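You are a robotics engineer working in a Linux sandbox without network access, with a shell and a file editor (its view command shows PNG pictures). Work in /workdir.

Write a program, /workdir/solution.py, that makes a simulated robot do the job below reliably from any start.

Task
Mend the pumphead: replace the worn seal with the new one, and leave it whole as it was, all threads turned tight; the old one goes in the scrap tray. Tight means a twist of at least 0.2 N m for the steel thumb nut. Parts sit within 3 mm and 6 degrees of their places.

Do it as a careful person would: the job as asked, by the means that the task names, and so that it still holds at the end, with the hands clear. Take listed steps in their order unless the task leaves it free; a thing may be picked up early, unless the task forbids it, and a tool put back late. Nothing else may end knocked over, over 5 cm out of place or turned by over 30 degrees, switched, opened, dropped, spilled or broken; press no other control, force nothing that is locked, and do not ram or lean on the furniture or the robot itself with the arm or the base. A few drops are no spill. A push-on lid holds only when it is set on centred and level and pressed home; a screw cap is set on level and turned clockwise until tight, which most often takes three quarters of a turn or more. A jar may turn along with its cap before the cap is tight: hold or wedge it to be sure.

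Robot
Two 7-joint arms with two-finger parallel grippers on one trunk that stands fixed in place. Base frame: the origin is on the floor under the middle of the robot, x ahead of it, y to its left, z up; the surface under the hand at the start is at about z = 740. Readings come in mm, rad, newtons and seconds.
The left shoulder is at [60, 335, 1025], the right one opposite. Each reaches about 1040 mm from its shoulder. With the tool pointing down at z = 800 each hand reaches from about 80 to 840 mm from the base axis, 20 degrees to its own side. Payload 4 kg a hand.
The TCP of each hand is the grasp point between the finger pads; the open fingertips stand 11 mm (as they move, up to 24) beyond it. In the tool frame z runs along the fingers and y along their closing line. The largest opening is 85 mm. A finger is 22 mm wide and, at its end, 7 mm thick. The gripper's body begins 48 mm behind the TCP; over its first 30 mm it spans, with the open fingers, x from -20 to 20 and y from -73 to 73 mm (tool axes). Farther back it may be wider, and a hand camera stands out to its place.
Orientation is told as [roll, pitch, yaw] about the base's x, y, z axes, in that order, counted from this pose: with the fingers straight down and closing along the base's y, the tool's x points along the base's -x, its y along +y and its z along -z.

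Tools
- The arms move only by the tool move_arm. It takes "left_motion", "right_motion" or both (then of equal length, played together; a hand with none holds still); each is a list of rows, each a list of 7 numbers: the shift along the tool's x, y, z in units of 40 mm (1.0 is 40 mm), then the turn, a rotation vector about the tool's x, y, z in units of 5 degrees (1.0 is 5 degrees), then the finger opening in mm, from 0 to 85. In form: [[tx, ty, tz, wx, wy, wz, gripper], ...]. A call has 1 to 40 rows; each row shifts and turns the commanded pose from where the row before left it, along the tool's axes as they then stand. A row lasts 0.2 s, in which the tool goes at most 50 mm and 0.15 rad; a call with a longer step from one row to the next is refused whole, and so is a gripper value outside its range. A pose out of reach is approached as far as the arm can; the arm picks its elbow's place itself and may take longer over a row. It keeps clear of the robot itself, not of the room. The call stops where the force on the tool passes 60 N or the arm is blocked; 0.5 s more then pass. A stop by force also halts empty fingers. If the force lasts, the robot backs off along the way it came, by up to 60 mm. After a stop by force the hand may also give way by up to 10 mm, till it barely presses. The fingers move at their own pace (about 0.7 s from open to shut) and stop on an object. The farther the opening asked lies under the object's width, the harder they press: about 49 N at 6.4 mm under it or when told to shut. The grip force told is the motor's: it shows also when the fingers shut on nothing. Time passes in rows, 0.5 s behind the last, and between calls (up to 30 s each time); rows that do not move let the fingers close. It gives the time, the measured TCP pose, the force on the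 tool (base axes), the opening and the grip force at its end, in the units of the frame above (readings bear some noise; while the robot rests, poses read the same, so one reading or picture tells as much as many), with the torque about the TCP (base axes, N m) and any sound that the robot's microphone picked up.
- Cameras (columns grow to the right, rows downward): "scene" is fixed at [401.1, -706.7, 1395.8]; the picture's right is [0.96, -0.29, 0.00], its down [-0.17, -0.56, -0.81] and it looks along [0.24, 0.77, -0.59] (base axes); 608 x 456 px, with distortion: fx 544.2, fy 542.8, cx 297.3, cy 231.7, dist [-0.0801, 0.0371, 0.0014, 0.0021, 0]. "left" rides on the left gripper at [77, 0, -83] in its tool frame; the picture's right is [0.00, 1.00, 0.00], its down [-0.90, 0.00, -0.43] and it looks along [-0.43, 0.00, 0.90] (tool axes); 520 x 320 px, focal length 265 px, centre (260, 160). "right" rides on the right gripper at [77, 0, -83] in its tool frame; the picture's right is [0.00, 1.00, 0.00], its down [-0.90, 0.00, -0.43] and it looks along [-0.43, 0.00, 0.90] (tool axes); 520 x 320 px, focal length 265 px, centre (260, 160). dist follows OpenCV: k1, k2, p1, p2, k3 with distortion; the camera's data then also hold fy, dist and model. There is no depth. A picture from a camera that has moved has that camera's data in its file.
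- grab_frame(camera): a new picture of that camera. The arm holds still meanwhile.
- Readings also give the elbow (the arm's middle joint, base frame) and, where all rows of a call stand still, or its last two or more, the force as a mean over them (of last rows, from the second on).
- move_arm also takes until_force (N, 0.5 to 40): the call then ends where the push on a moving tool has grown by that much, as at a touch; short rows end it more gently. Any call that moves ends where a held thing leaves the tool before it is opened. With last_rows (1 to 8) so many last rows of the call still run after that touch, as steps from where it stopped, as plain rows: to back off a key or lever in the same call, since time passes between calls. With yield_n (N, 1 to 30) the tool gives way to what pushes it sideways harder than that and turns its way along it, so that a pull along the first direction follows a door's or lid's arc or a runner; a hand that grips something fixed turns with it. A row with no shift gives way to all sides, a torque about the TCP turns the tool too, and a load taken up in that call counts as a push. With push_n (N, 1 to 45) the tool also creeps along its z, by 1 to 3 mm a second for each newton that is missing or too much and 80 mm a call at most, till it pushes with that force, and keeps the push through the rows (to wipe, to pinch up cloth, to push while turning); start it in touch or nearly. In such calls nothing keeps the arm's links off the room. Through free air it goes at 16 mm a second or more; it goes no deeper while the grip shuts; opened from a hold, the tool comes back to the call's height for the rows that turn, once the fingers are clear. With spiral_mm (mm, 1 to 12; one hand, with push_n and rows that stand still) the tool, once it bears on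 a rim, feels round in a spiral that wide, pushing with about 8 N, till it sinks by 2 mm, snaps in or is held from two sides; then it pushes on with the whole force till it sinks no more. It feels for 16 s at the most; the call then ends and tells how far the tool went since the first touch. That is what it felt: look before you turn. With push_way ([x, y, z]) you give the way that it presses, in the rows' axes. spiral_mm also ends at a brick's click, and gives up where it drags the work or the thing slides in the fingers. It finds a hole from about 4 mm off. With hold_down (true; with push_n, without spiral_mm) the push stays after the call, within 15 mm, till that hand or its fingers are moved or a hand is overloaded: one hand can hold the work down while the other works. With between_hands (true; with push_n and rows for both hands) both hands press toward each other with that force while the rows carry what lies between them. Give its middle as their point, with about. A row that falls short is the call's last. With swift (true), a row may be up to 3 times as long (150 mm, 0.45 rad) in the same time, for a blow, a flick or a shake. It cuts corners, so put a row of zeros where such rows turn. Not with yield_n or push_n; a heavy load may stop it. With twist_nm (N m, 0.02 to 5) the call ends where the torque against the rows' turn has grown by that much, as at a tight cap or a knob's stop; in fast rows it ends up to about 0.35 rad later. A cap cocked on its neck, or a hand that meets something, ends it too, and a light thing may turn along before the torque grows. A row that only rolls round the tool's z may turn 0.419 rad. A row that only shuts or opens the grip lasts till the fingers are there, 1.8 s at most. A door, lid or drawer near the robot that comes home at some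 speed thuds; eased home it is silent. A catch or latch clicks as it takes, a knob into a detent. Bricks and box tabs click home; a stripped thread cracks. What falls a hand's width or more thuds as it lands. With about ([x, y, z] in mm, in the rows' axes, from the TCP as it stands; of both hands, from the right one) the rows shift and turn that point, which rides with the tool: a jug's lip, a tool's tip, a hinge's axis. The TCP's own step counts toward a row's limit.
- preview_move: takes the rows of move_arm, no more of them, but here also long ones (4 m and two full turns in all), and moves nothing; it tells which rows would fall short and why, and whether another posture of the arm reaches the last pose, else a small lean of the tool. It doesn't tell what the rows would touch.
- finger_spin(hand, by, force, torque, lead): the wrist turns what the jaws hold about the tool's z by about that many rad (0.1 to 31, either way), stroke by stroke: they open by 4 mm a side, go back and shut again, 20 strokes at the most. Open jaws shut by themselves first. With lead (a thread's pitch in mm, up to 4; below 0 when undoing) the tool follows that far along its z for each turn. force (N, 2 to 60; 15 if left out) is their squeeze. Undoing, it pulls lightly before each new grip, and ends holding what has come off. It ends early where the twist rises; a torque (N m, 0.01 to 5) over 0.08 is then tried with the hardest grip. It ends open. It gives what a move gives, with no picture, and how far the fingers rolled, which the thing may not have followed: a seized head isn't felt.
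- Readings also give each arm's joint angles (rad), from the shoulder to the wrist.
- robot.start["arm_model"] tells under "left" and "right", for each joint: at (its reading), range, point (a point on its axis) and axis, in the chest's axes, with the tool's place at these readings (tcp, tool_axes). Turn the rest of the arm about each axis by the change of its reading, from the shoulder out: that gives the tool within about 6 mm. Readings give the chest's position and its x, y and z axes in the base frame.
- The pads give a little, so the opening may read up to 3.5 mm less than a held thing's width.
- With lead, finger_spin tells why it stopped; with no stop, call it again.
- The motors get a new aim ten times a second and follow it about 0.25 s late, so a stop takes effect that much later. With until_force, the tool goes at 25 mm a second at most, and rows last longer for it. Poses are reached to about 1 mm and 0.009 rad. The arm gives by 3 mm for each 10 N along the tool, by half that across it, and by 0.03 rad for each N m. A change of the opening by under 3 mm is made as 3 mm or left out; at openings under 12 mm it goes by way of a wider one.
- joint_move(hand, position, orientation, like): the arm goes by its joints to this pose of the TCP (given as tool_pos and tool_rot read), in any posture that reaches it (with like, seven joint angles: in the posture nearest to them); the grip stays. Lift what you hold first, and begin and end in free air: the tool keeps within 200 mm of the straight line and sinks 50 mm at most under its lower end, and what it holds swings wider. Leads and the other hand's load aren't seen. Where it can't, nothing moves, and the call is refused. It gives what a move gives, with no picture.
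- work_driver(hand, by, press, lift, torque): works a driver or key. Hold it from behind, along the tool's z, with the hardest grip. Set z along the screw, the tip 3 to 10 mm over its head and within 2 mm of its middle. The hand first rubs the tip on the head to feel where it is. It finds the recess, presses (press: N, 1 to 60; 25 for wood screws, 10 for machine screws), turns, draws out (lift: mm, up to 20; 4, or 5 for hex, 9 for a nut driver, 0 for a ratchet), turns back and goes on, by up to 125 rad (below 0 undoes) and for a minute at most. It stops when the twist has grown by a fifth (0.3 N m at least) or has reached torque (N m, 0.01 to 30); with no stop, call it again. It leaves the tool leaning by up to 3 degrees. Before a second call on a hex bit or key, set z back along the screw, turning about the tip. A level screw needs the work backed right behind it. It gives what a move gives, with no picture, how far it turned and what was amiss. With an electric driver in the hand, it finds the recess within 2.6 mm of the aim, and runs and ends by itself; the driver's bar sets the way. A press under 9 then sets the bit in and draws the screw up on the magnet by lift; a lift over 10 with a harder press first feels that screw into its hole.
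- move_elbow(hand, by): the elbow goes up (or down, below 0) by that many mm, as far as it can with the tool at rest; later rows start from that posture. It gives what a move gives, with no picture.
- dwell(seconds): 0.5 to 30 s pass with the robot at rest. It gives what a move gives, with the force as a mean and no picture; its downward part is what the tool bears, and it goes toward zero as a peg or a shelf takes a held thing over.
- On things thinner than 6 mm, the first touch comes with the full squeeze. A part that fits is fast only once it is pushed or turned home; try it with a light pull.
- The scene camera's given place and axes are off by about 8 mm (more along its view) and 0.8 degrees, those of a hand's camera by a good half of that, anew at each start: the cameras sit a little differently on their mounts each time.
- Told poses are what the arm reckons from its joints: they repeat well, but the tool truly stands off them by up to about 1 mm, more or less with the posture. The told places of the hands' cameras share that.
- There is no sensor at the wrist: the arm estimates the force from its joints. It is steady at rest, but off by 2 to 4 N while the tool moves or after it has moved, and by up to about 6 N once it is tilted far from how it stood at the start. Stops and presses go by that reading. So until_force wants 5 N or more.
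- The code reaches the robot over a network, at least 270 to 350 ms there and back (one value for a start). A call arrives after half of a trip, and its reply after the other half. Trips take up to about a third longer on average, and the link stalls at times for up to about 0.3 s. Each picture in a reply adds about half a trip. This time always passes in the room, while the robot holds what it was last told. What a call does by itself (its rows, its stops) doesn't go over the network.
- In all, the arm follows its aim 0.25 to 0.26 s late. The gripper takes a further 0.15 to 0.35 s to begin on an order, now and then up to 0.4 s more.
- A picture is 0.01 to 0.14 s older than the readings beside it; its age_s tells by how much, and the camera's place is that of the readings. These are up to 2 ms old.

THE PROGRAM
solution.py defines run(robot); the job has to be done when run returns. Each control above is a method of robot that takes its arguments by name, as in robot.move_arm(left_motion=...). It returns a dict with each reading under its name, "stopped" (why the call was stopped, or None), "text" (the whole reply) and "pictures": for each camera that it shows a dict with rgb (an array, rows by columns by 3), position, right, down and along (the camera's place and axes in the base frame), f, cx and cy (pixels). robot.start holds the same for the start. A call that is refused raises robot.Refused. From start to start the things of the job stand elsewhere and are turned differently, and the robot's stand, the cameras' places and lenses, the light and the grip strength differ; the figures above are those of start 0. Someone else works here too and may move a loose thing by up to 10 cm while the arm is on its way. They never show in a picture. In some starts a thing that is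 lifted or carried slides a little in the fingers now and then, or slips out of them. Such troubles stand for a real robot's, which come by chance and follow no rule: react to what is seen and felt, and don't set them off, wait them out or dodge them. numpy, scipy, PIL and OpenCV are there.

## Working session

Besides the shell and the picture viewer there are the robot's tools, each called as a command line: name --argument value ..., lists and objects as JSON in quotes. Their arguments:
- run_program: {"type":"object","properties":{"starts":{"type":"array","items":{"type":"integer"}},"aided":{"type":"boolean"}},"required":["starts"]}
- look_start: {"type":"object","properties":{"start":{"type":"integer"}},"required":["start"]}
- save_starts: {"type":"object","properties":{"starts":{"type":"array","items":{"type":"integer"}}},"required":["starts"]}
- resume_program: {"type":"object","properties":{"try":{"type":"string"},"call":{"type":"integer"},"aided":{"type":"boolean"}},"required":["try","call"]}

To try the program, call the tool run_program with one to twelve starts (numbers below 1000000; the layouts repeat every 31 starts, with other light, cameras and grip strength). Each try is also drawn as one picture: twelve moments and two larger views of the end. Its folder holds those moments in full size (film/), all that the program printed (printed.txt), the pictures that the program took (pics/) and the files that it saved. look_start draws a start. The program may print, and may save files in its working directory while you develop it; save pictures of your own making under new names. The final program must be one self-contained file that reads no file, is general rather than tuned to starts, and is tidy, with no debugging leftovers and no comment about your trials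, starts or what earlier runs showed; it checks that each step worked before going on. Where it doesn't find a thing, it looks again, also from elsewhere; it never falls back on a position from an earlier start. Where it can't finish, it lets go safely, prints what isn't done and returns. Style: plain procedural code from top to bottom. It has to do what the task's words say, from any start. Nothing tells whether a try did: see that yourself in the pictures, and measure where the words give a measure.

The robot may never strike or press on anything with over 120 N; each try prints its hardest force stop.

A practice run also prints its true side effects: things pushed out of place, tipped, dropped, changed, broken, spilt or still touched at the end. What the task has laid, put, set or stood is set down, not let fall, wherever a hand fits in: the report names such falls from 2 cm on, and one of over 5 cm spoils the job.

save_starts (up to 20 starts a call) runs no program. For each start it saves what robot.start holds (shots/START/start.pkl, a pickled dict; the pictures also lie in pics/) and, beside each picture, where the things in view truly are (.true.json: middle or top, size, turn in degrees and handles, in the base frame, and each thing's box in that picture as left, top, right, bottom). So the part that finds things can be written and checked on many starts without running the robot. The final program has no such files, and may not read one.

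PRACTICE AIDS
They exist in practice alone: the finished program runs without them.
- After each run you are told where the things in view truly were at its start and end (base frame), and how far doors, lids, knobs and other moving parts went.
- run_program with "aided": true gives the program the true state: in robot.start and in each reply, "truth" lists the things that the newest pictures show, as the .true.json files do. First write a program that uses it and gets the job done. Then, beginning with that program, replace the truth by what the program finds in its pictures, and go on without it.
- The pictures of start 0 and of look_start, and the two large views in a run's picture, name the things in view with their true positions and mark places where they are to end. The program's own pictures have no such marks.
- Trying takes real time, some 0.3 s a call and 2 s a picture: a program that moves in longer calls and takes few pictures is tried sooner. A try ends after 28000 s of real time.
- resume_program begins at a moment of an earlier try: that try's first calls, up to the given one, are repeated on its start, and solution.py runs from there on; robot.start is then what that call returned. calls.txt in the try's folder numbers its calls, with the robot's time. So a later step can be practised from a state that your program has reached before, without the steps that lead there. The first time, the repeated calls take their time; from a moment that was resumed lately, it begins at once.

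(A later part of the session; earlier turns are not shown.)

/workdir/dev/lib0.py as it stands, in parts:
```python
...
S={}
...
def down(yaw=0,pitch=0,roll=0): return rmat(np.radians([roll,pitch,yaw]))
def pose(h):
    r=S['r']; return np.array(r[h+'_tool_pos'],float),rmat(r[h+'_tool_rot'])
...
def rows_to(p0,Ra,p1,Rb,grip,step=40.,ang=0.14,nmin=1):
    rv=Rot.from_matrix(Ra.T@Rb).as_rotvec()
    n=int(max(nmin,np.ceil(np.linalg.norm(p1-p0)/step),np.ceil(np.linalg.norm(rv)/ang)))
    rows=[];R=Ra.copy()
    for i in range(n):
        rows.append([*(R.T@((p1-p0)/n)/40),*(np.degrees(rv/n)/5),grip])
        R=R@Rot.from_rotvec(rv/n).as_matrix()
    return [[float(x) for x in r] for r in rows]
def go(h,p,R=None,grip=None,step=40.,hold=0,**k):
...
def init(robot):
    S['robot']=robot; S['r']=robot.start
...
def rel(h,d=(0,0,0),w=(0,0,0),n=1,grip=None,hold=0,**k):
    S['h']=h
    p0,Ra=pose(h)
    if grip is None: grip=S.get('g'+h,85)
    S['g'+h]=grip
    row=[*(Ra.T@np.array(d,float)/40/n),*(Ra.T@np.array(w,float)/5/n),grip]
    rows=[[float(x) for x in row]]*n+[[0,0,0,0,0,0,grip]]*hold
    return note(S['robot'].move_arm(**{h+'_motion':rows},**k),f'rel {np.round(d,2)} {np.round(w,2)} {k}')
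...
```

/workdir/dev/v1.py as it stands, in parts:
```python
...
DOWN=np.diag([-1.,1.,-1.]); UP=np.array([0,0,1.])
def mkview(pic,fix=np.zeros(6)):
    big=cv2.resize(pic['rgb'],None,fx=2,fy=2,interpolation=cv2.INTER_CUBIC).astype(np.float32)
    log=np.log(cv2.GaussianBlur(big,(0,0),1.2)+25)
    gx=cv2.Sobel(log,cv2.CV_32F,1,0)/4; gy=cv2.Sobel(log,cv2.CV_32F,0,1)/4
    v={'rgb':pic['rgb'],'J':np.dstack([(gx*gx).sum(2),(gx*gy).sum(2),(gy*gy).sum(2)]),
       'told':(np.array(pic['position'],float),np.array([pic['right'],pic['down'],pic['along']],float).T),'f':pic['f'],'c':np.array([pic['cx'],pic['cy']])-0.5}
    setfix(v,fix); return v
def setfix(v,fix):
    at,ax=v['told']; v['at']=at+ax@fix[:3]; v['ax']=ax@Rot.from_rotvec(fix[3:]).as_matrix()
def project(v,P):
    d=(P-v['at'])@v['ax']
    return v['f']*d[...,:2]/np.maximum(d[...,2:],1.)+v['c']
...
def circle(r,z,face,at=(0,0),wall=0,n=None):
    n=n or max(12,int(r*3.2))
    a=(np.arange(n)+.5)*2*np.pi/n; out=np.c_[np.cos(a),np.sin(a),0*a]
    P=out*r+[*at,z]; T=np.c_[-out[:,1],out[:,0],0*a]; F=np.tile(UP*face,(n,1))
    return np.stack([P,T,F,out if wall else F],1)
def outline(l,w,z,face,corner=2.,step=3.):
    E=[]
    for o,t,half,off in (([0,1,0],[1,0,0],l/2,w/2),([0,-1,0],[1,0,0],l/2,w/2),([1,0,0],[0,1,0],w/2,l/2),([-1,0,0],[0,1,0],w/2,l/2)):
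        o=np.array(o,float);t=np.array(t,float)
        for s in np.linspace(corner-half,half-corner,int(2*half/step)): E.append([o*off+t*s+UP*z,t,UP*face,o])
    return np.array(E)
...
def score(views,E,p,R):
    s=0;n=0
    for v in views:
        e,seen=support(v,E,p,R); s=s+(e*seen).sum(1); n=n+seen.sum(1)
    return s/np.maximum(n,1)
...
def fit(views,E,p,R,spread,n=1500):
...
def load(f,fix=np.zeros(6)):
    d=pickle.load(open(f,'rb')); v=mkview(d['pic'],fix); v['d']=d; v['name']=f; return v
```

```bash
cd /workdir; cat > dev/t3.py <<'E'
import sys; sys.path.insert(0,'dev')
from v1 import *
fs=['runs/003_start0/a1.pkl','runs/003_start0/a2.pkl','runs/003_start0/a5.pkl','runs/003_start0/a3.pkl','runs/006_start0/c0.pkl','runs/006_start0/c1.pkl','runs/007_start0/e5.pkl','runs/007_start0/e3.pkl','runs/007_start0/e4.pkl','runs/007_start0/e6.pkl','runs/003_start0/a8.pkl','runs/006_start0/n4.pkl','runs/006_start0/n5.pkl','runs/007_start0/d0.pkl','runs/007_start0/d5.pkl','runs/003_start0/a6.pkl','runs/003_start0/a7.pkl']+sorted(glob.glob('runs/004_start0/a[12].pkl'))
fix=np.array([-3.93,0.58,-6,.00186,.00189,.00079])
V=[load(f,fix) for f in fs]
C=np.array([687.3,-49.7,740.]);I=np.eye(3)
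screw=circle(4.3,0,1)
obs=[]
for v in V:
    for k,q in enumerate([(sx*32.5,sy*62,8.5) for sx in(-1,1) for sy in (-1,1)]+[(0,s*25,110) for s in (-1,1)]):
        if k>3 and '003' not in v['name'] and '004' not in v['name']: continue
        if k<4: p,R,s=fit([v],screw,C+q,I,(2,2,0,0,0,0),200); rr=0
        else:
            p,R,s,rr=max([fit([v],circle(r,0,1),C+q,I,(2,2,0,0,0,0),200)+(r,) for r in np.arange(11.4,13.5,.2)],key=lambda t:t[2])
            prof=[round(score([v],circle(r,0,1,n=40),p[None],I[None])[0],2) for r in np.arange(1.5,5,.25)]
            print(v['name'][5:],k,np.round(p-C,1),round(s,2),round(rr,1),prof)
        if s>(0.55 if k<4 else .4): obs.append((v,k,project(v,p)))
def res(x):
    out=[]
    for v,k,px in obs:
        setfix(v,x[:6]*[1,1,1,.001,.001,.001])
        q=[(sx*x[10],sy*x[11],x[12]) for sx in(-1,1) for sy in (-1,1)]+[(0,s*25,110) for s in (-1,1)]
        out+=list(project(v,C+x[6:9]+Rot.from_euler('z',x[9],degrees=True).apply(q[k]))-px)
    return np.array(out)
x0=np.r_[np.zeros(10),32,60,8.5]
r=least_squares(res,x0,loss='cauchy',f_scale=.4)
print(np.round(r.x,2)); print(np.round(np.sqrt(np.diag(np.linalg.inv(r.jac.T@r.jac)))*.3,2))
for (v,k,px),e in zip(obs,res(r.x).reshape(-1,2)):
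    if k>3 or abs(e).max()>.5: print(v['name'][5:],k,np.round(e,2))
E
python dev/t3.py | sed 's/np.float32//g;s/np.float64//g'
```

```text
003_start0/a1.pkl 4 [ -0.7 -24.1 110. ] 0.6 11.6 [(0.4), (0.47), (0.55), (0.61), (0.62), (0.65), (0.71), (0.75), (0.8), (0.77), (0.67), (0.45), (0.23), (0.11)]
003_start0/a1.pkl 5 [ -0.9  24.3 110. ] 0.54 11.6 [(0.43), (0.48), (0.55), (0.63), (0.62), (0.62), (0.7), (0.76), (0.81), (0.78), (0.68), (0.47), (0.2), (0.13)]
003_start0/a2.pkl 4 [ -1.1 -25.2 110. ] 0.6 11.6 [(0.37), (0.38), (0.39), (0.52), (0.59), (0.64), (0.7), (0.71), (0.77), (0.75), (0.64), (0.39), (0.15), (0.11)]
003_start0/a2.pkl 5 [ -1.3  23.5 110. ] 0.31 11.4 [(0.02), (0.03), (0.03), (0.02), (0.02), (0.04), (0.05), (0.04), (0.11), (0.18), (0.22), (0.23), (0.22), (0.18)]
003_start0/a5.pkl 4 [ -0.8 -24.4 110. ] 0.63 11.8 [(0.37), (0.29), (0.3), (0.34), (0.39), (0.48), (0.55), (0.59), (0.6), (0.6), (0.59), (0.54), (0.46), (0.33)]
003_start0/a5.pkl 5 [ -1.1  24.5 110. ] 0.61 11.8 [(0.36), (0.27), (0.25), (0.3), (0.38), (0.48), (0.56), (0.61), (0.62), (0.62), (0.59), (0.54), (0.45), (0.32)]
003_start0/a3.pkl 4 [  2.4 -26.9 110. ] 0.23 11.8 [(0.25), (0.24), (0.24), (0.24), (0.23), (0.23), (0.22), (0.22), (0.22), (0.21), (0.21), (0.2), (0.19), (0.18)]
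003_start0/a3.pkl 5 [  2.2  27.4 110. ] 0.18 13.0 [(0.32), (0.33), (0.33), (0.32), (0.31), (0.3), (0.3), (0.31), (0.31), (0.3), (0.29), (0.28), (0.26), (0.25)]
003_start0/a8.pkl 4 [  1.1 -23.8 110. ] 0.52 11.8 [(0.53), (0.61), (0.71), (0.75), (0.78), (0.81), (0.79), (0.82), (0.81), (0.73), (0.58), (0.32), (0.1), (0.08)]
003_start0/a8.pkl 5 [  0.5  24.5 110. ] 0.54 12.2 [(0.63), (0.73), (0.73), (0.66), (0.68), (0.7), (0.66), (0.68), (0.64), (0.59), (0.51), (0.42), (0.32), (0.2)]
003_start0/a6.pkl 4 [  1.  -25.3 110. ] 0.4 12.0 [(0.55), (0.7), (0.81), (0.84), (0.77), (0.67), (0.82), (0.86), (0.83), (0.76), (0.59), (0.35), (0.17), (0.07)]
003_start0/a6.pkl 5 [  0.9  23.6 110. ] 0.34 11.8 [(0.47), (0.56), (0.71), (0.75), (0.67), (0.66), (0.71), (0.83), (0.83), (0.77), (0.61), (0.37), (0.21), (0.12)]
003_start0/a7.pkl 4 [  1.3 -22.4 110. ] 0.25 12.8 [(0.36), (0.34), (0.25), (0.25), (0.43), (0.58), (0.64), (0.73), (0.63), (0.48), (0.37), (0.23), (0.14), (0.11)]
003_start0/a7.pkl 5 [  1.5  26.3 110. ] 0.3 11.8 [(0.38), (0.41), (0.38), (0.51), (0.65), (0.63), (0.67), (0.72), (0.75), (0.67), (0.56), (0.38), (0.17), (0.07)]
004_start0/a1.pkl 4 [ -1.2 -25.  110. ] 0.64 11.6 [(0.39), (0.37), (0.36), (0.4), (0.55), (0.63), (0.68), (0.72), (0.77), (0.76), (0.64), (0.37), (0.12), (0.13)]
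004_start0/a1.pkl 5 [ -1.5  23.3 110. ] 0.61 11.6 [(0.35), (0.36), (0.38), (0.43), (0.47), (0.55), (0.61), (0.67), (0.71), (0.69), (0.57), (0.34), (0.15), (0.1)]
004_start0/a2.pkl 4 [ -0.6 -24.7 110. ] 0.63 11.6 [(0.16), (0.16), (0.27), (0.35), (0.47), (0.56), (0.62), (0.66), (0.71), (0.71), (0.63), (0.42), (0.14), (0.1)]
004_start0/a2.pkl 5 [ -1.4  23.8 110. ] 0.58 11.6 [(0.37), (0.37), (0.39), (0.48), (0.58), (0.63), (0.67), (0.71), (0.76), (0.73), (0.6), (0.33), (0.12), (0.1)]
[-3.600e+00  5.400e-01 -8.540e+00  2.240e+00  1.700e-01  3.800e+00
  2.000e-02  9.000e-02 -9.500e-01 -3.000e-02  3.301e+01  6.292e+01
  8.550e+00]
[0.17 0.27 0.28 1.24 0.76 1.06 0.07 0.08 0.34 0.07 0.07 0.1  0.31]
003_start0/a1.pkl 4 [-0.67 -0.18]
003_start0/a1.pkl 5 [-0.09 -0.12]
003_start0/a2.pkl 4 [ 0.17 -0.21]
003_start0/a5.pkl 4 [-0.15  0.16]
003_start0/a5.pkl 5 [0.17 0.23]
003_start0/a8.pkl 3 [-1.23  3.32]
003_start0/a8.pkl 4 [ 0.13 -0.96]
003_start0/a8.pkl 5 [0.49 0.5 ]
003_start0/a6.pkl 4 [-0.19  0.15]
004_start0/a1.pkl 4 [-0.17 -0.11]
004_start0/a1.pkl 5 [0.18 0.08]
004_start0/a2.pkl 4 [-0.26 -1.14]
004_start0/a2.pkl 5 [0.07 0.08]
```

```bash
cd /workdir; cat >> dev/v1.py <<'E'
FIX0=np.array([-3.6,.54,-8.54,.00224,.00017,.0038])
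def yawR(d): return Rot.from_euler('z',d,degrees=True).as_matrix()
def tool(v,h='right'):
    r=v['d']['r']; return np.array(r[h+'_tool_pos']),Rot.from_euler('xyz',r[h+'_tool_rot']).as_matrix()@DOWN
E
cat > dev/t4.py <<'E'
import sys; sys.path.insert(0,'dev')
from v1 import *
I=np.eye(3)
np.set_printoptions(linewidth=200,suppress=True,precision=2)
def prof(v,p,rs,z=0,face=1,wall=0):
    s=np.array([score([v],circle(r,z,face,n=48,wall=wall),p[None],I[None])[0] for r in rs])
    return [(round(float(rs[i]),2),round(float(s[i]),2)) for i in range(1,len(s)-1) if s[i]>s[i-1] and s[i]>=s[i+1] and s[i]>.2]
for f,q in [('006_start0/n2',(560,-130,755)),('006_start0/n3',(560,-130,755)),('012_start0/k0',(561,-133,755)),('011_start0/j2',(561,-71,755)),('007_start0/d3',(561,-71,755))]:
    v=load(f'runs/{f}.pkl',FIX0); q=np.array(q,float)-[0,0,.9]
    p,R,s=fit([v],circle(3.6,0,1,n=24),q,I,(4,4,0,0,0,0),600)
    print(f,p,s,prof(v,p,np.arange(2,14,.1)), 'low',[prof(v,p,np.arange(11,14,.1),-z,-1,1) for z in (9,10,11)])
for f,q in [('009_start0/f6',(540,94,749)),('009_start0/g3',(688,-50,813)),('007_start0/e5',(688,-50,813)),('008_start0/f4',(725,-233,753))]:
    v=load(f'runs/{f}.pkl',FIX0); q=np.array(q,float)-[0,0,.9]
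    p,R,s=fit([v],np.vstack([circle(3.3,0,1,n=24),circle(5.2,0,1),circle(7.4,0,1)]),q,I,(4,4,0,0,0,0),600)
    print(f,p,s,prof(v,p,np.arange(2,11,.1)), 'low',[prof(v,p,np.arange(7,11,.1),-z,-1,1) for z in (8,8.5,9)])
def sides(v,p,R,l,w,face=1,z=0):
    out=[]
    for k,rs in ((0,np.arange(l-8,l+8,.2)),(1,np.arange(w-8,w+8,.2))):
        s=[]
        for r in rs:
            E=outline(r if k==0 else l,r if k else w,z,face,6,1); E=E[abs(E[:,3,k])>.5]
            s.append(score([v],E,p[None],R[None])[0])
        out.append([(round(float(rs[i]),2),round(float(s[i]),2)) for i in range(1,len(s)-1) if s[i]>s[i-1] and s[i]>=s[i+1] and s[i]>.2])
    return out
for f,q,l,w in [('007_start0/d4',(500,-100,749),70,22),('007_start0/d3',(500,-100,749),70,22),('007_start0/e1',(430,-100,770),70,34),('007_start0/e0',(430,-100,770),70,34)]:
    v=load(f'runs/{f}.pkl',FIX0); q=np.array(q,float)-[0,0,.9]
    p,R,s=fit([v],np.vstack([circle(3.6,0,1,(s*25,0),n=24) for s in (-1,1)]),q,yawR(-90),(4,4,3,0,0,3),3000)
    print(f,p,s,prof(v,p+R@[25,0,0],np.arange(2,6,.1)),prof(v,p+R@[-25,0,0],np.arange(2,6,.1)),sides(v,p,R,l,w))
C=np.array([687.3,-49.6,739.05])
for f in ('007_start0/e5','007_start0/e3','009_start0/g3'):
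    v=load(f'runs/{f}.pkl',FIX0)
    print(f,'plate',sides(v,C,yawR(-90),148,88,z=8),'teal',sides(v,C,yawR(-90),82,50,z=42),'wash',sides(v,C,yawR(-90),70,34,z=56))
    for y,z in ((-25,108),(25,108),(0,77)):
        p,R,s=fit([v],circle(2.2,0,1,n=24),C+[0,y,z],I,(2,2,0,0,0,0),600); print('   ',p-C,s,prof(v,p,np.arange(1,5,.1)))
E
python dev/t4.py
```

```text
006_start0/n2 [ 560.01 -130.53  754.1 ] 0.8635183230373301 [(3.2, 0.9), (12.0, 0.7)] low [[(12.9, 0.51)], [(12.4, 0.47)], [(11.9, 0.41)]]
006_start0/n3 [ 559.85 -130.71  754.1 ] 0.8510139447652384 [(3.1, 0.88), (12.1, 0.67)] low [[], [], []]
012_start0/k0 [ 560.35 -133.11  754.1 ] 0.8486224008108171 [(3.0, 0.89), (12.2, 0.72)] low [[], [], []]
011_start0/j2 [560.16 -70.76 754.1 ] 0.8363111563355755 [(3.1, 0.88), (11.9, 0.59)] low [[(12.8, 0.51)], [(12.1, 0.55), (13.8, 0.33)], [(11.6, 0.52), (13.5, 0.4)]]
007_start0/d3 [560.5  -71.24 754.1 ] 0.8357223550425127 [(3.2, 0.87), (12.0, 0.6), (13.1, 0.24)] low [[(12.8, 0.57)], [(12.4, 0.59), (13.8, 0.27)], [(11.9, 0.53), (13.5, 0.27)]]
009_start0/f6 [539.81  93.88 748.1 ] 0.6876274673105861 [(3.3, 0.79), (5.3, 0.7), (6.9, 0.68), (9.3, 0.32)] low [[(9.1, 0.56)], [(8.9, 0.56)], [(8.6, 0.56)]]
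009_start0/g3 [687.48 -51.89 812.1 ] 0.6785931355721099 [(3.4, 0.64), (3.8, 0.65), (4.7, 0.61), (5.4, 0.68), (5.8, 0.67), (6.6, 0.71), (7.0, 0.73), (7.7, 0.71), (8.1, 0.72), (9.8, 0.46)] low [[(8.1, 0.55), (9.5, 0.47), (10.5, 0.35)], [(7.8, 0.54), (8.0, 0.54), (9.4, 0.47)], [(7.8, 0.53), (9.3, 0.47), (10.8, 0.37)]]
007_start0/e5 [687.78 -49.5  812.1 ] 0.61911103588163 [(3.1, 0.73), (4.2, 0.59), (5.2, 0.64), (6.9, 0.62), (8.0, 0.39), (8.6, 0.45)] low [[(7.1, 0.61), (9.0, 0.8), (10.1, 0.53)], [(8.9, 0.81)], [(8.8, 0.82), (10.0, 0.48)]]
008_start0/f4 [ 725.07 -234.24  752.1 ] 0.6811241936656083 [(3.5, 0.78), (5.2, 0.71), (7.0, 0.67), (8.1, 0.53), (9.2, 0.36), (10.0, 0.26)] low [[(9.1, 0.68)], [(8.9, 0.68)], [(8.6, 0.68)]]
007_start0/d4 [ 499.7  -100.16  747.32] 0.7930271984532956 [(3.3, 0.83)] [(3.6, 0.77)] [[(69.6, 0.75), (73.6, 0.45)], [(22.0, 0.61)]]
007_start0/d3 [ 499.71 -100.06  747.97] 0.788168115612662 [(3.3, 0.85), (4.8, 0.26)] [(3.5, 0.75)] [[(69.4, 0.69), (75.8, 0.4)], [(21.8, 0.6)]]
007_start0/e1 [430.52 -99.64 768.25] 0.8414869478867995 [(2.8, 0.9)] [(3.2, 0.88)] [[(70.0, 0.66), (74.6, 0.24)], [(34.0, 0.7)]]
007_start0/e0 [430.44 -99.44 768.92] 0.8035030387708592 [(3.0, 0.89), (4.7, 0.2)] [(3.3, 0.85)] [[(70.4, 0.43)], [(33.8, 0.39)]]
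007_start0/e5 plate [[(146.2, 0.27), (149.6, 0.6)], [(83.4, 0.21), (84.2, 0.21), (89.4, 0.57), (91.4, 0.54)]] teal [[(75.0, 0.49), (80.6, 0.36), (83.6, 0.44)], [(47.0, 0.35), (52.4, 0.34), (54.8, 0.57)]] wash [[(70.0, 0.64), (75.0, 0.35)], [(33.8, 0.57), (41.2, 0.5)]]
    [  0.25 -24.99 108.  ] 0.6845149211150025 [(2.1, 0.69)]
    [  0.15  25.08 108.  ] 0.6884564474818178 [(2.0, 0.7)]
    [-0.63  0.07 77.  ] 0.6084125494486484 [(3.2, 0.83), (4.5, 0.49)]
007_start0/e3 plate [[(148.0, 0.54), (150.2, 0.66)], [(86.4, 0.33), (89.8, 0.59)]] teal [[(83.8, 0.49), (84.8, 0.42), (85.6, 0.41)], [(45.2, 0.22), (53.0, 0.43), (55.4, 0.43)]] wash [[(69.2, 0.63), (69.8, 0.63), (73.0, 0.29), (75.0, 0.44)], [(34.2, 0.59)]]
    [ -0.15 -25.47 108.  ] 0.2913938667487214 [(1.9, 0.31)]
    [  0.1   24.36 108.  ] 0.6624687667754481 [(2.1, 0.65)]
    [ 0.11  0.55 77.  ] 0.6403099114810357 [(3.2, 0.83), (4.5, 0.53)]
009_start0/g3 plate [[(147.6, 0.47), (150.0, 0.54)], [(90.0, 0.59)]] teal [[(82.0, 0.38), (84.0, 0.47)], [(53.4, 0.49), (55.8, 0.42)]] wash [[(69.0, 0.64), (74.6, 0.4)], [(34.4, 0.46)]]
    [  0.92 -24.94 108.  ] 0.31897001927170654 [(2.1, 0.31)]
    [ -0.22  24.54 108.  ] 0.5113554375017256 [(2.0, 0.54), (3.5, 0.29)]
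    [ 0.05  0.62 77.  ] 0.5640633848167795 [(2.8, 0.66), (4.3, 0.65)]
```

```bash
cd /workdir; cat > dev/e13.py <<'E'
def run(robot):
    init(robot)
    h='right'
    go('left',[380,430,1050],down(60))
    print(S['r']['left_joint angles'])
    def pv(p,R):
        p0,Ra=pose(h)
        r=robot.preview_move(**{h+'_motion':rows_to(p0,Ra,np.array(p,float),R,40,step=60,ang=.3)})
        print('PREVIEW',p,{k:v for k,v in r.items() if k!='pictures'})
    pv([600,-100,900],down(-30)); pv([760,100,900],down(-30)); pv([500,-100,800],down(-30,60)); pv([500,-100,800],down(-30,-40)); pv([450,-100,800],down(70))
    go(h,[600,-100,900],down(-90),grip=40)
    for z in (885,895,905,915):
        go(h,[688,0,z],down(-90)); print(S['r'][h+'_joint angles'])
    go(h,[688,0,940],down(-90))
    rel(h,(-100,0,0),n=4)
    rel(h,(-20,0,0),n=1)
    go(h,[688,0,885],down(-90),grip=0)
    for i in range(3):
        rel(h,(0,0,8),n=2); rel(h,(0,0,-8),n=2)
    go(h,[688,-25,885],down(-90))
    rel(h,(0,0,-18),n=9,until_force=6)
    rel(h,(0,0,0),hold=2)
    rel(h,(0,0,10),n=2)
    rel(h,(0,0,-18),n=9,until_force=6)
    rel(h,(0,0,0),n=5,push_n=12)
    rel(h,(0,0,0),hold=2)
    rel(h,(0,0,10),n=2)
    go(h,[500,-100,880],down(-90)); go(h,[500,-100,775],down(-90))
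    rel(h,(0,0,-18),n=9,until_force=6)
    rel(h,(0,0,10),n=2)
    rel(h,(0,0,-18),n=18,until_force=6)
    rel(h,(0,0,60),n=2)
E
cat dev/lib0.py dev/e13.py > solution.py
```

```text
(no output)
```

run_program --starts '[17,19]' --aided true

```text
start 17: the program ran to its end; ended at 53 s after 35 calls; force stops 0; side effects: none; picture: runs/016_start17/film.png
truly, at the start (base frame, mm): wash housing middle [688.0, 0.0, 789.0], turned -90.0 degrees; seal middle [539.0, 195.0, 752.0], turned -33.0 degrees; steel head block middle [688.0, 0.0, 811.0], turned -90.0 degrees; clamp bar middle [688.0, 0.0, 830.0], turned -90.0 degrees; steel thumb nut middle [688.0, 25.0, 842.0], turned -90.0 degrees; steel thumb nut middle [688.0, -25.0, 842.0], turned -90.0 degrees; scrap top [576.0, -157.0, 744.0], turned -85.0 degrees; dark parts board middle [550.0, 206.0, 746.0], turned -51.0 degrees; scrap tray middle [576.0, -157.0, 751.0], turned -85.0 degrees
truly, at the end (base frame, mm): wash housing middle [688.0, 0.0, 789.0], turned -90.0 degrees; seal middle [539.0, 195.0, 752.0], turned -33.0 degrees; steel head block middle [688.0, 0.0, 811.0], turned -90.0 degrees; clamp bar middle [688.0, 0.0, 830.0], turned -90.0 degrees; steel thumb nut middle [688.0, 25.0, 842.0], turned -90.0 degrees; steel thumb nut middle [688.0, -25.0, 842.0], turned -90.0 degrees; scrap top [576.0, -157.0, 744.0], turned -85.0 degrees; scrap tray middle [576.0, -157.0, 751.0], turned -85.0 degrees; dark parts board middle [550.0, 206.0, 746.0], turned -51.0 degrees; red fitting middle [502.0, 637.0, 747.0], turned 90.0 degrees
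=31.5 stop=
[17] rel [  0   0 -18] [0 0 0] {'until_force': 6} t=31.1 p=[689.0, -24.8, 873.6] rot=[0.0, -0.007, -1.572] F=[0.5, -0.8, 2.9] T=[0.01, 0.1, 0.05] o=0.0 g=32.2 stop= row 9 (right hand): the force on the tool changed by as much as was asked; the commanded pose now lies on the row's lin
[18] rel [0 0 0] [0 0 0] {} t=32.5 p=[689.0, -24.6, 873.6] rot=[0.0, -0.007, -1.572] F=[0.6, -0.5, 2.4] T=[0.02, 0.1, 0.04] o=0.0 g=31.3 stop=
[19] rel [ 0  0 10] [0 0 0] {} t=33.8 p=[688.4, -24.6, 884.1] rot=[0.0, -0.007, -1.572] F=[1.1, -1.5, 0.3] T=[0.18, 0.15, -0.06] o=0.0 g=31.6 stop=
[20] rel [  0   0 -18] [0 0 0] {'until_force': 6} t=36.4 p=[688.6, -24.5, 873.7] rot=[0.0, -0.007, -1.572] F=[-0.7, -1.8, 0.2] T=[0.27, -0.14, 0.19] o=0.0 g=31.5 stop= row 9 (right hand): the force on the tool changed by as much as was asked; the commanded pose now lies on the row's lin
[21] rel [0 0 0] [0 0 0] {'push_n': 12} t=38.4 p=[688.7, -24.5, 873.7] rot=[0.0, 0.0, -1.572] F=[-4.0, -4.0, 12.5] T=[0.17, 0.06, 0.06] o=0.0 g=29.6 stop=
[22] rel [0 0 0] [0 0 0] {} t=39.8 p=[688.8, -24.5, 873.7] rot=[0.0, 0.0, -1.572] F=[-4.0, -4.3, 12.4] T=[0.23, 0.03, 0.12] o=0.0 g=29.9 stop=
[23] rel [ 0  0 10] [0 0 0] {} t=41.1 p=[688.4, -24.3, 874.0] rot=[0.0, 0.0, -1.572] F=[-0.7, -1.6, 0.6] T=[0.26, -0.09, 0.05] o=0.0 g=31.9 stop=
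[24] go [ 500 -100  880] {} t=43.4 p=[500.2, -100.6, 881.5] rot=[0.002, 0.0, -1.572] F=[0.8, 0.9, -1.5] T=[-0.35, 0.16, 0.05] o=0.0 g=31.8 stop=
[25] go [ 500 -100  775] {} t=44.9 p=[499.6, -99.3, 774.8] rot=[-0.005, -0.004, -1.573] F=[-0.4, 0.1, -0.6] T=[-0.18, 0.05, -0.03] o=0.0 g=31.7 stop=
[26] rel [  0   0 -18] [0 0 0] {'until_force': 6} t=47.2 p=[500.0, -99.4, 763.7] rot=[-0.005, -0.002, -1.573] F=[-1.1, -1.0, 1.7] T=[0.02, -0.15, 0.05] o=0.0 g=31.7 stop= row 7 (right hand): the force on the tool changed by as much as was asked; the commanded pose now lies on the row's lin
[27] rel [ 0  0 10] [0 0 0] {} t=48.4 p=[499.4, -99.7, 774.2] rot=[-0.005, -0.002, -1.573] F=[-0.2, 0.1, -3.2] T=[-0.2, -0.01, -0.06] o=0.0 g=30.9 stop=
[28] rel [  0   0 -18] [0 0 0] {'until_force': 6} t=51.7 p=[499.7, -99.4, 763.8] rot=[-0.005, -0.002, -1.573] F=[-0.9, -1.4, 1.8] T=[0.04, 0.0, 0.15] o=0.0 g=31.7 stop= row 12 (right hand): the force on the tool changed by as much as was asked; the commanded pose now lies on the row's li
[29] rel [ 0  0 60] [0 0 0] {} t=52.9 p=[499.0, -100.1, 824.3] rot=[-0.003, -0.002, -1.573] F=[0.6, -1.8, 0.3] T=[0.15, 0.15, -0.03] o=0.0 g=31.6 stop=

start 19: the program ran to its end; ended at 52 s after 35 calls; force stops 0; side effects: none; picture: runs/016_start19/film.png
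truly, at the start (base frame, mm): wash housing middle [688.0, 0.0, 789.0], turned -90.0 degrees; seal middle [592.0, 234.0, 752.0], turned 155.0 degrees; steel head block middle [688.0, 0.0, 811.0], turned -90.0 degrees; clamp bar middle [688.0, 0.0, 830.0], turned -90.0 degrees; steel thumb nut middle [688.0, 25.0, 842.0], turned -90.0 degrees; steel thumb nut middle [688.0, -25.0, 842.0], turned -90.0 degrees; scrap top [650.0, -192.0, 744.0], turned -95.0 degrees; dark parts board middle [617.0, 182.0, 746.0], turned -50.0 degrees; scrap tray middle [650.0, -192.0, 751.0], turned -95.0 degrees
truly, at the end (base frame, mm): wash housing middle [688.0, 0.0, 789.0], turned -90.0 degrees; seal middle [592.0, 234.0, 752.0], turned 155.0 degrees; steel head block middle [688.0, 0.0, 811.0], turned -90.0 degrees; clamp bar middle [688.0, 0.0, 830.0], turned -90.0 degrees; steel thumb nut middle [688.0, 25.0, 842.0], turned -90.0 degrees; scrap top [650.0, -192.0, 744.0], turned -95.0 degrees; scrap tray middle [650.0, -192.0, 751.0], turned -95.0 degrees; dark parts board middle [617.0, 182.0, 746.0], turned -50.0 degrees
09, -0.13] o=0.0 g=28.9 stop=
[17] rel [  0   0 -18] [0 0 0] {'until_force': 6} t=30.0 p=[687.9, -25.2, 873.8] rot=[0.0, 0.0, -1.574] F=[0.5, 0.3, 1.9] T=[-0.08, 0.29, -0.02] o=0.0 g=27.9 stop= row 8 (right hand): the force on the tool changed by as much as was asked; the commanded pose now lies on the row's lin
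[18] rel [0 0 0] [0 0 0] {} t=31.5 p=[687.9, -25.0, 873.8] rot=[0.0, 0.0, -1.574] F=[0.7, 0.6, 1.4] T=[-0.08, 0.28, -0.03] o=0.0 g=28.5 stop=
[19] rel [ 0  0 10] [0 0 0] {} t=32.7 p=[687.9, -25.0, 883.7] rot=[0.0, 0.0, -1.574] F=[1.1, 0.8, -0.3] T=[0.07, 0.17, -0.07] o=0.0 g=28.6 stop=
[20] rel [  0   0 -18] [0 0 0] {'until_force': 6} t=35.2 p=[687.8, -25.1, 874.0] rot=[0.0, 0.0, -1.574] F=[-0.1, 0.1, 2.0] T=[-0.07, 0.24, 0.03] o=0.0 g=27.8 stop= row 8 (right hand): the force on the tool changed by as much as was asked; the commanded pose now lies on the row's lin
[21] rel [0 0 0] [0 0 0] {'push_n': 12} t=37.0 p=[687.8, -24.9, 874.0] rot=[0.004, 0.002, -1.574] F=[-2.9, -1.1, 12.2] T=[-0.15, 0.34, 0.04] o=0.0 g=28.6 stop=
[22] rel [0 0 0] [0 0 0] {} t=38.5 p=[687.9, -24.9, 874.0] rot=[0.004, 0.002, -1.574] F=[-3.0, -1.3, 12.2] T=[-0.11, 0.34, 0.07] o=0.0 g=29.0 stop=
[23] rel [ 0  0 10] [0 0 0] {} t=39.7 p=[687.6, -25.0, 874.4] rot=[-0.002, 0.0, -1.574] F=[-0.1, 0.8, 1.4] T=[-0.17, 0.07, 0.02] o=0.0 g=28.8 stop=
[24] go [ 500 -100  880] {} t=41.9 p=[500.3, -100.6, 880.4] rot=[0.003, 0.002, -1.575] F=[1.2, 1.8, 0.4] T=[-0.24, 0.23, 0.0] o=0.0 g=28.7 stop=
[25] go [ 500 -100  775] {} t=43.4 p=[500.9, -99.5, 775.3] rot=[-0.004, -0.002, -1.564] F=[0.6, 0.9, 1.3] T=[0.01, 0.16, -0.06] o=0.0 g=28.5 stop=
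[26] rel [  0   0 -18] [0 0 0] {'until_force': 6} t=46.0 p=[500.3, -99.8, 763.8] rot=[-0.003, 0.0, -1.566] F=[0.3, 0.7, 1.1] T=[-0.03, 0.17, 0.05] o=0.0 g=28.7 stop= row 9 (right hand): the force on the tool changed by as much as was asked; the commanded pose now lies on the row's lin
[27] rel [ 0  0 10] [0 0 0] {} t=47.2 p=[500.2, -99.5, 774.2] rot=[-0.002, 0.0, -1.566] F=[0.6, -0.1, -0.7] T=[0.05, 0.07, 0.0] o=0.0 g=29.2 stop=
[28] rel [  0   0 -18] [0 0 0] {'until_force': 6} t=50.5 p=[499.8, -99.9, 763.8] rot=[-0.003, 0.0, -1.566] F=[0.4, 0.7, 1.5] T=[-0.06, 0.16, 0.0] o=0.0 g=28.8 stop= row 12 (right hand): the force on the tool changed by as much as was asked; the commanded pose now lies on the row's li
[29] rel [ 0  0 60] [0 0 0] {} t=51.7 p=[500.1, -100.0, 823.9] rot=[-0.002, 0.0, -1.566] F=[-0.1, 0.8, 0.2] T=[-0.02, 0.09, 0.01] o=0.0 g=28.8 stop=
```

```bash
cd /workdir; ls runs; cut -c1-420 runs/*_start17/printed.txt; grep -A0 until_force runs/*_start19/printed.txt | cut -c1-200; ls -l --time-style=full-iso runs/*_start17 runs/*_start19
```

```text
003_start0
004_start0
005_start0
006_start0
007_start0
008_start0
009_start0
010_start0
011_start0
012_start0
013_start0
014_start0
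015_start0
016_start17
016_start19
[0] go [ 380  430 1050] {} t=2.5 p=[379.3, 430.1, 1050.3] rot=[0.003, 0.0, 1.049] F=[2.0, -0.4, -1.6] T=[0.07, 0.34, 0.0] o=85.1 g=0.1 stop=
[-0.592, 0.091, -0.311, 1.758, 0.03, 1.302, 2.365]
PREVIEW [600, -100, 900] {'stopped': None, 'text': 'every row is in reach', 'every row is in reach': '', 'truth': [{'name': 'wash housing', 'centre': [688.0, 0.0, 789.0], 'size': [70.0, 34.0, 14.0], 'yaw': -90.0, 'tilt': 0, 'foot_top_z': [782.0, 796.0]}, {'name': 'seal', 'centre': [539.0, 195.0, 752.0], 'size': [18.0, 17.0, 9.0], 'yaw': -33.0, 'tilt': 0, 'foot_top_z': [748.0, 757.0]}, {'name': 'steel head block', 'ce
PREVIEW [760, 100, 900] {'stopped': None, 'text': 'right hand would fall short: row 7, 8, 9 (row 7: joint 4 at its end (1 is at the shoulder); short by 24.0 mm and 0.017 rad; no clear posture reaches the last pose from here)', 'right hand would fall short': 'row 7, 8, 9 (row 7: joint 4 at its end (1 is at the shoulder); short by 24.0 mm and 0.017 rad; no clear posture reaches the last pose from here)', 'truth': [{'na
PREVIEW [500, -100, 800] {'stopped': None, 'text': 'every row is in reach', 'every row is in reach': '', 'truth': [{'name': 'wash housing', 'centre': [688.0, 0.0, 789.0], 'size': [70.0, 34.0, 14.0], 'yaw': -90.0, 'tilt': 0, 'foot_top_z': [782.0, 796.0]}, {'name': 'seal', 'centre': [539.0, 195.0, 752.0], 'size': [18.0, 17.0, 9.0], 'yaw': -33.0, 'tilt': 0, 'foot_top_z': [748.0, 757.0]}, {'name': 'steel head block', 'ce
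PREVIEW [500, -100, 800] {'stopped': None, 'text': 'every row is in reach', 'every row is in reach': '', 'truth': [{'name': 'wash housing', 'centre': [688.0, 0.0, 789.0], 'size': [70.0, 34.0, 14.0], 'yaw': -90.0, 'tilt': 0, 'foot_top_z': [782.0, 796.0]}, {'name': 'seal', 'centre': [539.0, 195.0, 752.0], 'size': [18.0, 17.0, 9.0], 'yaw': -33.0, 'tilt': 0, 'foot_top_z': [748.0, 757.0]}, {'name': 'steel head block', 'ce
PREVIEW [450, -100, 800] {'stopped': None, 'text': 'every row is in reach', 'every row is in reach': '', 'truth': [{'name': 'wash housing', 'centre': [688.0, 0.0, 789.0], 'size': [70.0, 34.0, 14.0], 'yaw': -90.0, 'tilt': 0, 'foot_top_z': [782.0, 796.0]}, {'name': 'seal', 'centre': [539.0, 195.0, 752.0], 'size': [18.0, 17.0, 9.0], 'yaw': -33.0, 'tilt': 0, 'foot_top_z': [748.0, 757.0]}, {'name': 'steel head block', 'ce
[1] go [ 600 -100  900] {} t=7.7 p=[600.0, -99.6, 899.9] rot=[0.004, 0.0, -1.572] F=[-0.1, -1.7, 0.4] T=[0.08, -0.12, 0.07] o=40.0 g=0.1 stop=
[2] go [688   0 885] {} t=9.7 p=[688.2, -0.4, 885.4] rot=[-0.002, 0.004, -1.571] F=[1.0, -0.8, 0.6] T=[0.1, 0.08, -0.09] o=40.0 g=0.0 stop=
[0.443, 1.243, -0.344, 0.246, 0.323, 1.667, 1.044]
[3] go [688   0 895] {} t=10.9 p=[687.6, 0.1, 894.6] rot=[-0.003, -0.005, -1.571] F=[-0.8, -0.8, 0.4] T=[0.1, -0.04, -0.03] o=40.0 g=0.0 stop=
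[0.464, 1.272, -0.335, 0.14, 0.326, 1.744, 1.059]
[4] go [688   0 905] {} t=11.9 p=[688.0, -0.7, 904.8] rot=[-0.002, 0.003, -1.573] F=[-1.2, 0.0, -0.1] T=[-0.14, -0.12, 0.03] o=40.0 g=0.1 stop=
[0.464, 1.274, -0.335, 0.103, 0.323, 1.77, 1.07]
[5] go [688   0 915] {} t=13.1 p=[687.3, 0.5, 914.0] rot=[0.005, 0.0, -1.571] F=[-0.1, 0.1, -0.4] T=[-0.02, 0.0, -0.05] o=40.0 g=0.1 stop=
[0.478, 1.283, -0.316, 0.049, 0.312, 1.808, 1.077]
[6] go [688   0 940] {} t=14.5 p=[686.9, -0.8, 918.3] rot=[0.005, 0.002, -1.573] F=[-0.1, -0.4, -0.7] T=[-0.1, 0.06, 0.05] o=40.0 g=0.0 stop=
       ['right hand out of reach, approached as far as the arm can: row 1 (row 1: joint 4 at its end (1 is at the shoulder); short by 23.0 mm and 0.017 rad)']
[7] rel [-100    0    0] [0 0 0] {} t=16.6 p=[586.6, -1.1, 918.8] rot=[0.009, 0.002, -1.573] F=[-0.2, -1.4, 1.2] T=[0.21, -0.11, 0.01] o=40.0 g=0.0 stop=
[8] rel [-20   0   0] [0 0 0] {} t=17.6 p=[566.4, -1.0, 918.2] rot=[0.007, 0.002, -1.571] F=[-0.9, -0.7, 1.1] T=[0.07, -0.08, 0.04] o=40.0 g=0.0 stop=
[9] go [688   0 885] {} t=19.5 p=[688.0, 0.5, 884.5] rot=[0.002, 0.002, -1.564] F=[-0.8, -1.4, -0.2] T=[0.06, -0.17, 0.12] o=0.0 g=31.5 stop=
[10] rel [0 0 8] [0 0 0] {} t=20.8 p=[688.3, 0.1, 892.7] rot=[0.004, 0.002, -1.564] F=[-0.7, 0.1, 0.3] T=[-0.16, -0.06, -0.08] o=0.0 g=31.4 stop=
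[11] rel [ 0  0 -8] [0 0 0] {} t=22.0 p=[688.2, -0.2, 884.4] rot=[0.002, 0.002, -1.564] F=[-0.8, 0.2, 0.4] T=[-0.12, -0.21, 0.06] o=0.0 g=31.3 stop=
[12] rel [0 0 8] [0 0 0] {} t=23.4 p=[688.2, -0.0, 892.2] rot=[0.004, 0.002, -1.564] F=[-0.2, -0.1, -0.5] T=[-0.13, 0.03, -0.09] o=0.0 g=31.2 stop=
[13] rel [ 0  0 -8] [0 0 0] {} t=24.6 p=[687.9, 0.1, 884.9] rot=[0.002, 0.002, -1.564] F=[-0.1, 0.8, 1.9] T=[-0.19, -0.01, 0.03] o=0.0 g=31.6 stop=
[14] rel [0 0 8] [0 0 0] {} t=25.9 p=[688.5, 0.5, 891.7] rot=[0.002, 0.002, -1.564] F=[0.6, -1.2, 0.6] T=[0.01, 0.08, 0.04] o=0.0 g=31.7 stop=
[15] rel [ 0  0 -8] [0 0 0] {} t=27.1 p=[687.5, -0.2, 884.1] rot=[0.002, 0.002, -1.564] F=[0.7, -0.3, 1.3] T=[-0.02, 0.15, 0.07] o=0.0 g=31.7 stop=
[16] go [688 -25 885] {} t=28.3 p=[689.4, -24.8, 885.2] rot=[0.002, -0.007, -1.572] F=[-0.9, -2.0, 0.8] T=[0.29, -0.2, -0.04] o=0.0 g=31.5 stop=
[17] rel [  0   0 -18] [0 0 0] {'until_force': 6} t=31.1 p=[689.0, -24.8, 873.6] rot=[0.0, -0.007, -1.572] F=[0.5, -0.8, 2.9] T=[0.01, 0.1, 0.05] o=0.0 g=32.2 stop= row 9 (right hand): the force on the tool changed by as much as was asked; the commanded pose now lies on the row's lin
[18] rel [0 0 0] [0 0 0] {} t=32.5 p=[689.0, -24.6, 873.6] rot=[0.0, -0.007, -1.572] F=[0.6, -0.5, 2.4] T=[0.02, 0.1, 0.04] o=0.0 g=31.3 stop=
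[19] rel [ 0  0 10] [0 0 0] {} t=33.8 p=[688.4, -24.6, 884.1] rot=[0.0, -0.007, -1.572] F=[1.1, -1.5, 0.3] T=[0.18, 0.15, -0.06] o=0.0 g=31.6 stop=
[20] rel [  0   0 -18] [0 0 0] {'until_force': 6} t=36.4 p=[688.6, -24.5, 873.7] rot=[0.0, -0.007, -1.572] F=[-0.7, -1.8, 0.2] T=[0.27, -0.14, 0.19] o=0.0 g=31.5 stop= row 9 (right hand): the force on the tool changed by as much as was asked; the commanded pose now lies on the row's lin
[21] rel [0 0 0] [0 0 0] {'push_n': 12} t=38.4 p=[688.7, -24.5, 873.7] rot=[0.0, 0.0, -1.572] F=[-4.0, -4.0, 12.5] T=[0.17, 0.06, 0.06] o=0.0 g=29.6 stop=
[22] rel [0 0 0] [0 0 0] {} t=39.8 p=[688.8, -24.5, 873.7] rot=[0.0, 0.0, -1.572] F=[-4.0, -4.3, 12.4] T=[0.23, 0.03, 0.12] o=0.0 g=29.9 stop=
[23] rel [ 0  0 10] [0 0 0] {} t=41.1 p=[688.4, -24.3, 874.0] rot=[0.0, 0.0, -1.572] F=[-0.7, -1.6, 0.6] T=[0.26, -0.09, 0.05] o=0.0 g=31.9 stop=
[24] go [ 500 -100  880] {} t=43.4 p=[500.2, -100.6, 881.5] rot=[0.002, 0.0, -1.572] F=[0.8, 0.9, -1.5] T=[-0.35, 0.16, 0.05] o=0.0 g=31.8 stop=
[25] go [ 500 -100  775] {} t=44.9 p=[499.6, -99.3, 774.8] rot=[-0.005, -0.004, -1.573] F=[-0.4, 0.1, -0.6] T=[-0.18, 0.05, -0.03] o=0.0 g=31.7 stop=
[26] rel [  0   0 -18] [0 0 0] {'until_force': 6} t=47.2 p=[500.0, -99.4, 763.7] rot=[-0.005, -0.002, -1.573] F=[-1.1, -1.0, 1.7] T=[0.02, -0.15, 0.05] o=0.0 g=31.7 stop= row 7 (right hand): the force on the tool changed by as much as was asked; the commanded pose now lies on the row's lin
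[27] rel [ 0  0 10] [0 0 0] {} t=48.4 p=[499.4, -99.7, 774.2] rot=[-0.005, -0.002, -1.573] F=[-0.2, 0.1, -3.2] T=[-0.2, -0.01, -0.06] o=0.0 g=30.9 stop=
[28] rel [  0   0 -18] [0 0 0] {'until_force': 6} t=51.7 p=[499.7, -99.4, 763.8] rot=[-0.005, -0.002, -1.573] F=[-0.9, -1.4, 1.8] T=[0.04, 0.0, 0.15] o=0.0 g=31.7 stop= row 12 (right hand): the force on the tool changed by as much as was asked; the commanded pose now lies on the row's li
[29] rel [ 0  0 60] [0 0 0] {} t=52.9 p=[499.0, -100.1, 824.3] rot=[-0.003, -0.002, -1.573] F=[0.6, -1.8, 0.3] T=[0.15, 0.15, -0.03] o=0.0 g=31.6 stop=
[17] rel [  0   0 -18] [0 0 0] {'until_force': 6} t=30.0 p=[687.9, -25.2, 873.8] rot=[0.0, 0.0, -1.574] F=[0.5, 0.3, 1.9] T=[-0.08, 0.29, -0.02] o=0.0 g=27.9 stop= row 8 (right hand): the force on the
--
[20] rel [  0   0 -18] [0 0 0] {'until_force': 6} t=35.2 p=[687.8, -25.1, 874.0] rot=[0.0, 0.0, -1.574] F=[-0.1, 0.1, 2.0] T=[-0.07, 0.24, 0.03] o=0.0 g=27.8 stop= row 8 (right hand): the force on the
--
[26] rel [  0   0 -18] [0 0 0] {'until_force': 6} t=46.0 p=[500.3, -99.8, 763.8] rot=[-0.003, 0.0, -1.566] F=[0.3, 0.7, 1.1] T=[-0.03, 0.17, 0.05] o=0.0 g=28.7 stop= row 9 (right hand): the force on t
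--
[28] rel [  0   0 -18] [0 0 0] {'until_force': 6} t=50.5 p=[499.8, -99.9, 763.8] rot=[-0.003, 0.0, -1.566] F=[0.4, 0.7, 1.5] T=[-0.06, 0.16, 0.0] o=0.0 g=28.8 stop= row 12 (right hand): the force on t
runs/016_start17:
total 1176
-rw-r--r-- 1 agent agent     668 1970-01-01 00:00:00.000000000 +0000 calls.txt
drwxr-xr-x 2 agent agent    4096 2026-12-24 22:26:42.502926666 +0000 film
-rw-r--r-- 1 agent agent 1165279 1970-01-01 00:00:00.000000000 +0000 film.png
drwxr-xr-x 2 agent agent    4096 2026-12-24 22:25:57.379176117 +0000 pics
-rw-r--r-- 1 agent agent   13051 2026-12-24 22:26:37.130477008 +0000 printed.txt
-rw-r--r-- 1 agent agent    5188 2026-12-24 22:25:57.050479636 +0000 solution.py

runs/016_start19:
total 1052
-rw-r--r-- 1 agent agent     668 1970-01-01 00:00:00.000000000 +0000 calls.txt
drwxr-xr-x 2 agent agent    4096 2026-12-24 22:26:41.026926612 +0000 film
-rw-r--r-- 1 agent agent 1042304 1970-01-01 00:00:00.000000000 +0000 film.png
drwxr-xr-x 2 agent agent    4096 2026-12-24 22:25:57.379004407 +0000 pics
-rw-r--r-- 1 agent agent   11561 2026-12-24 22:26:35.915951720 +0000 printed.txt
-rw-r--r-- 1 agent agent    5188 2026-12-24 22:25:57.041475687 +0000 solution.py
```

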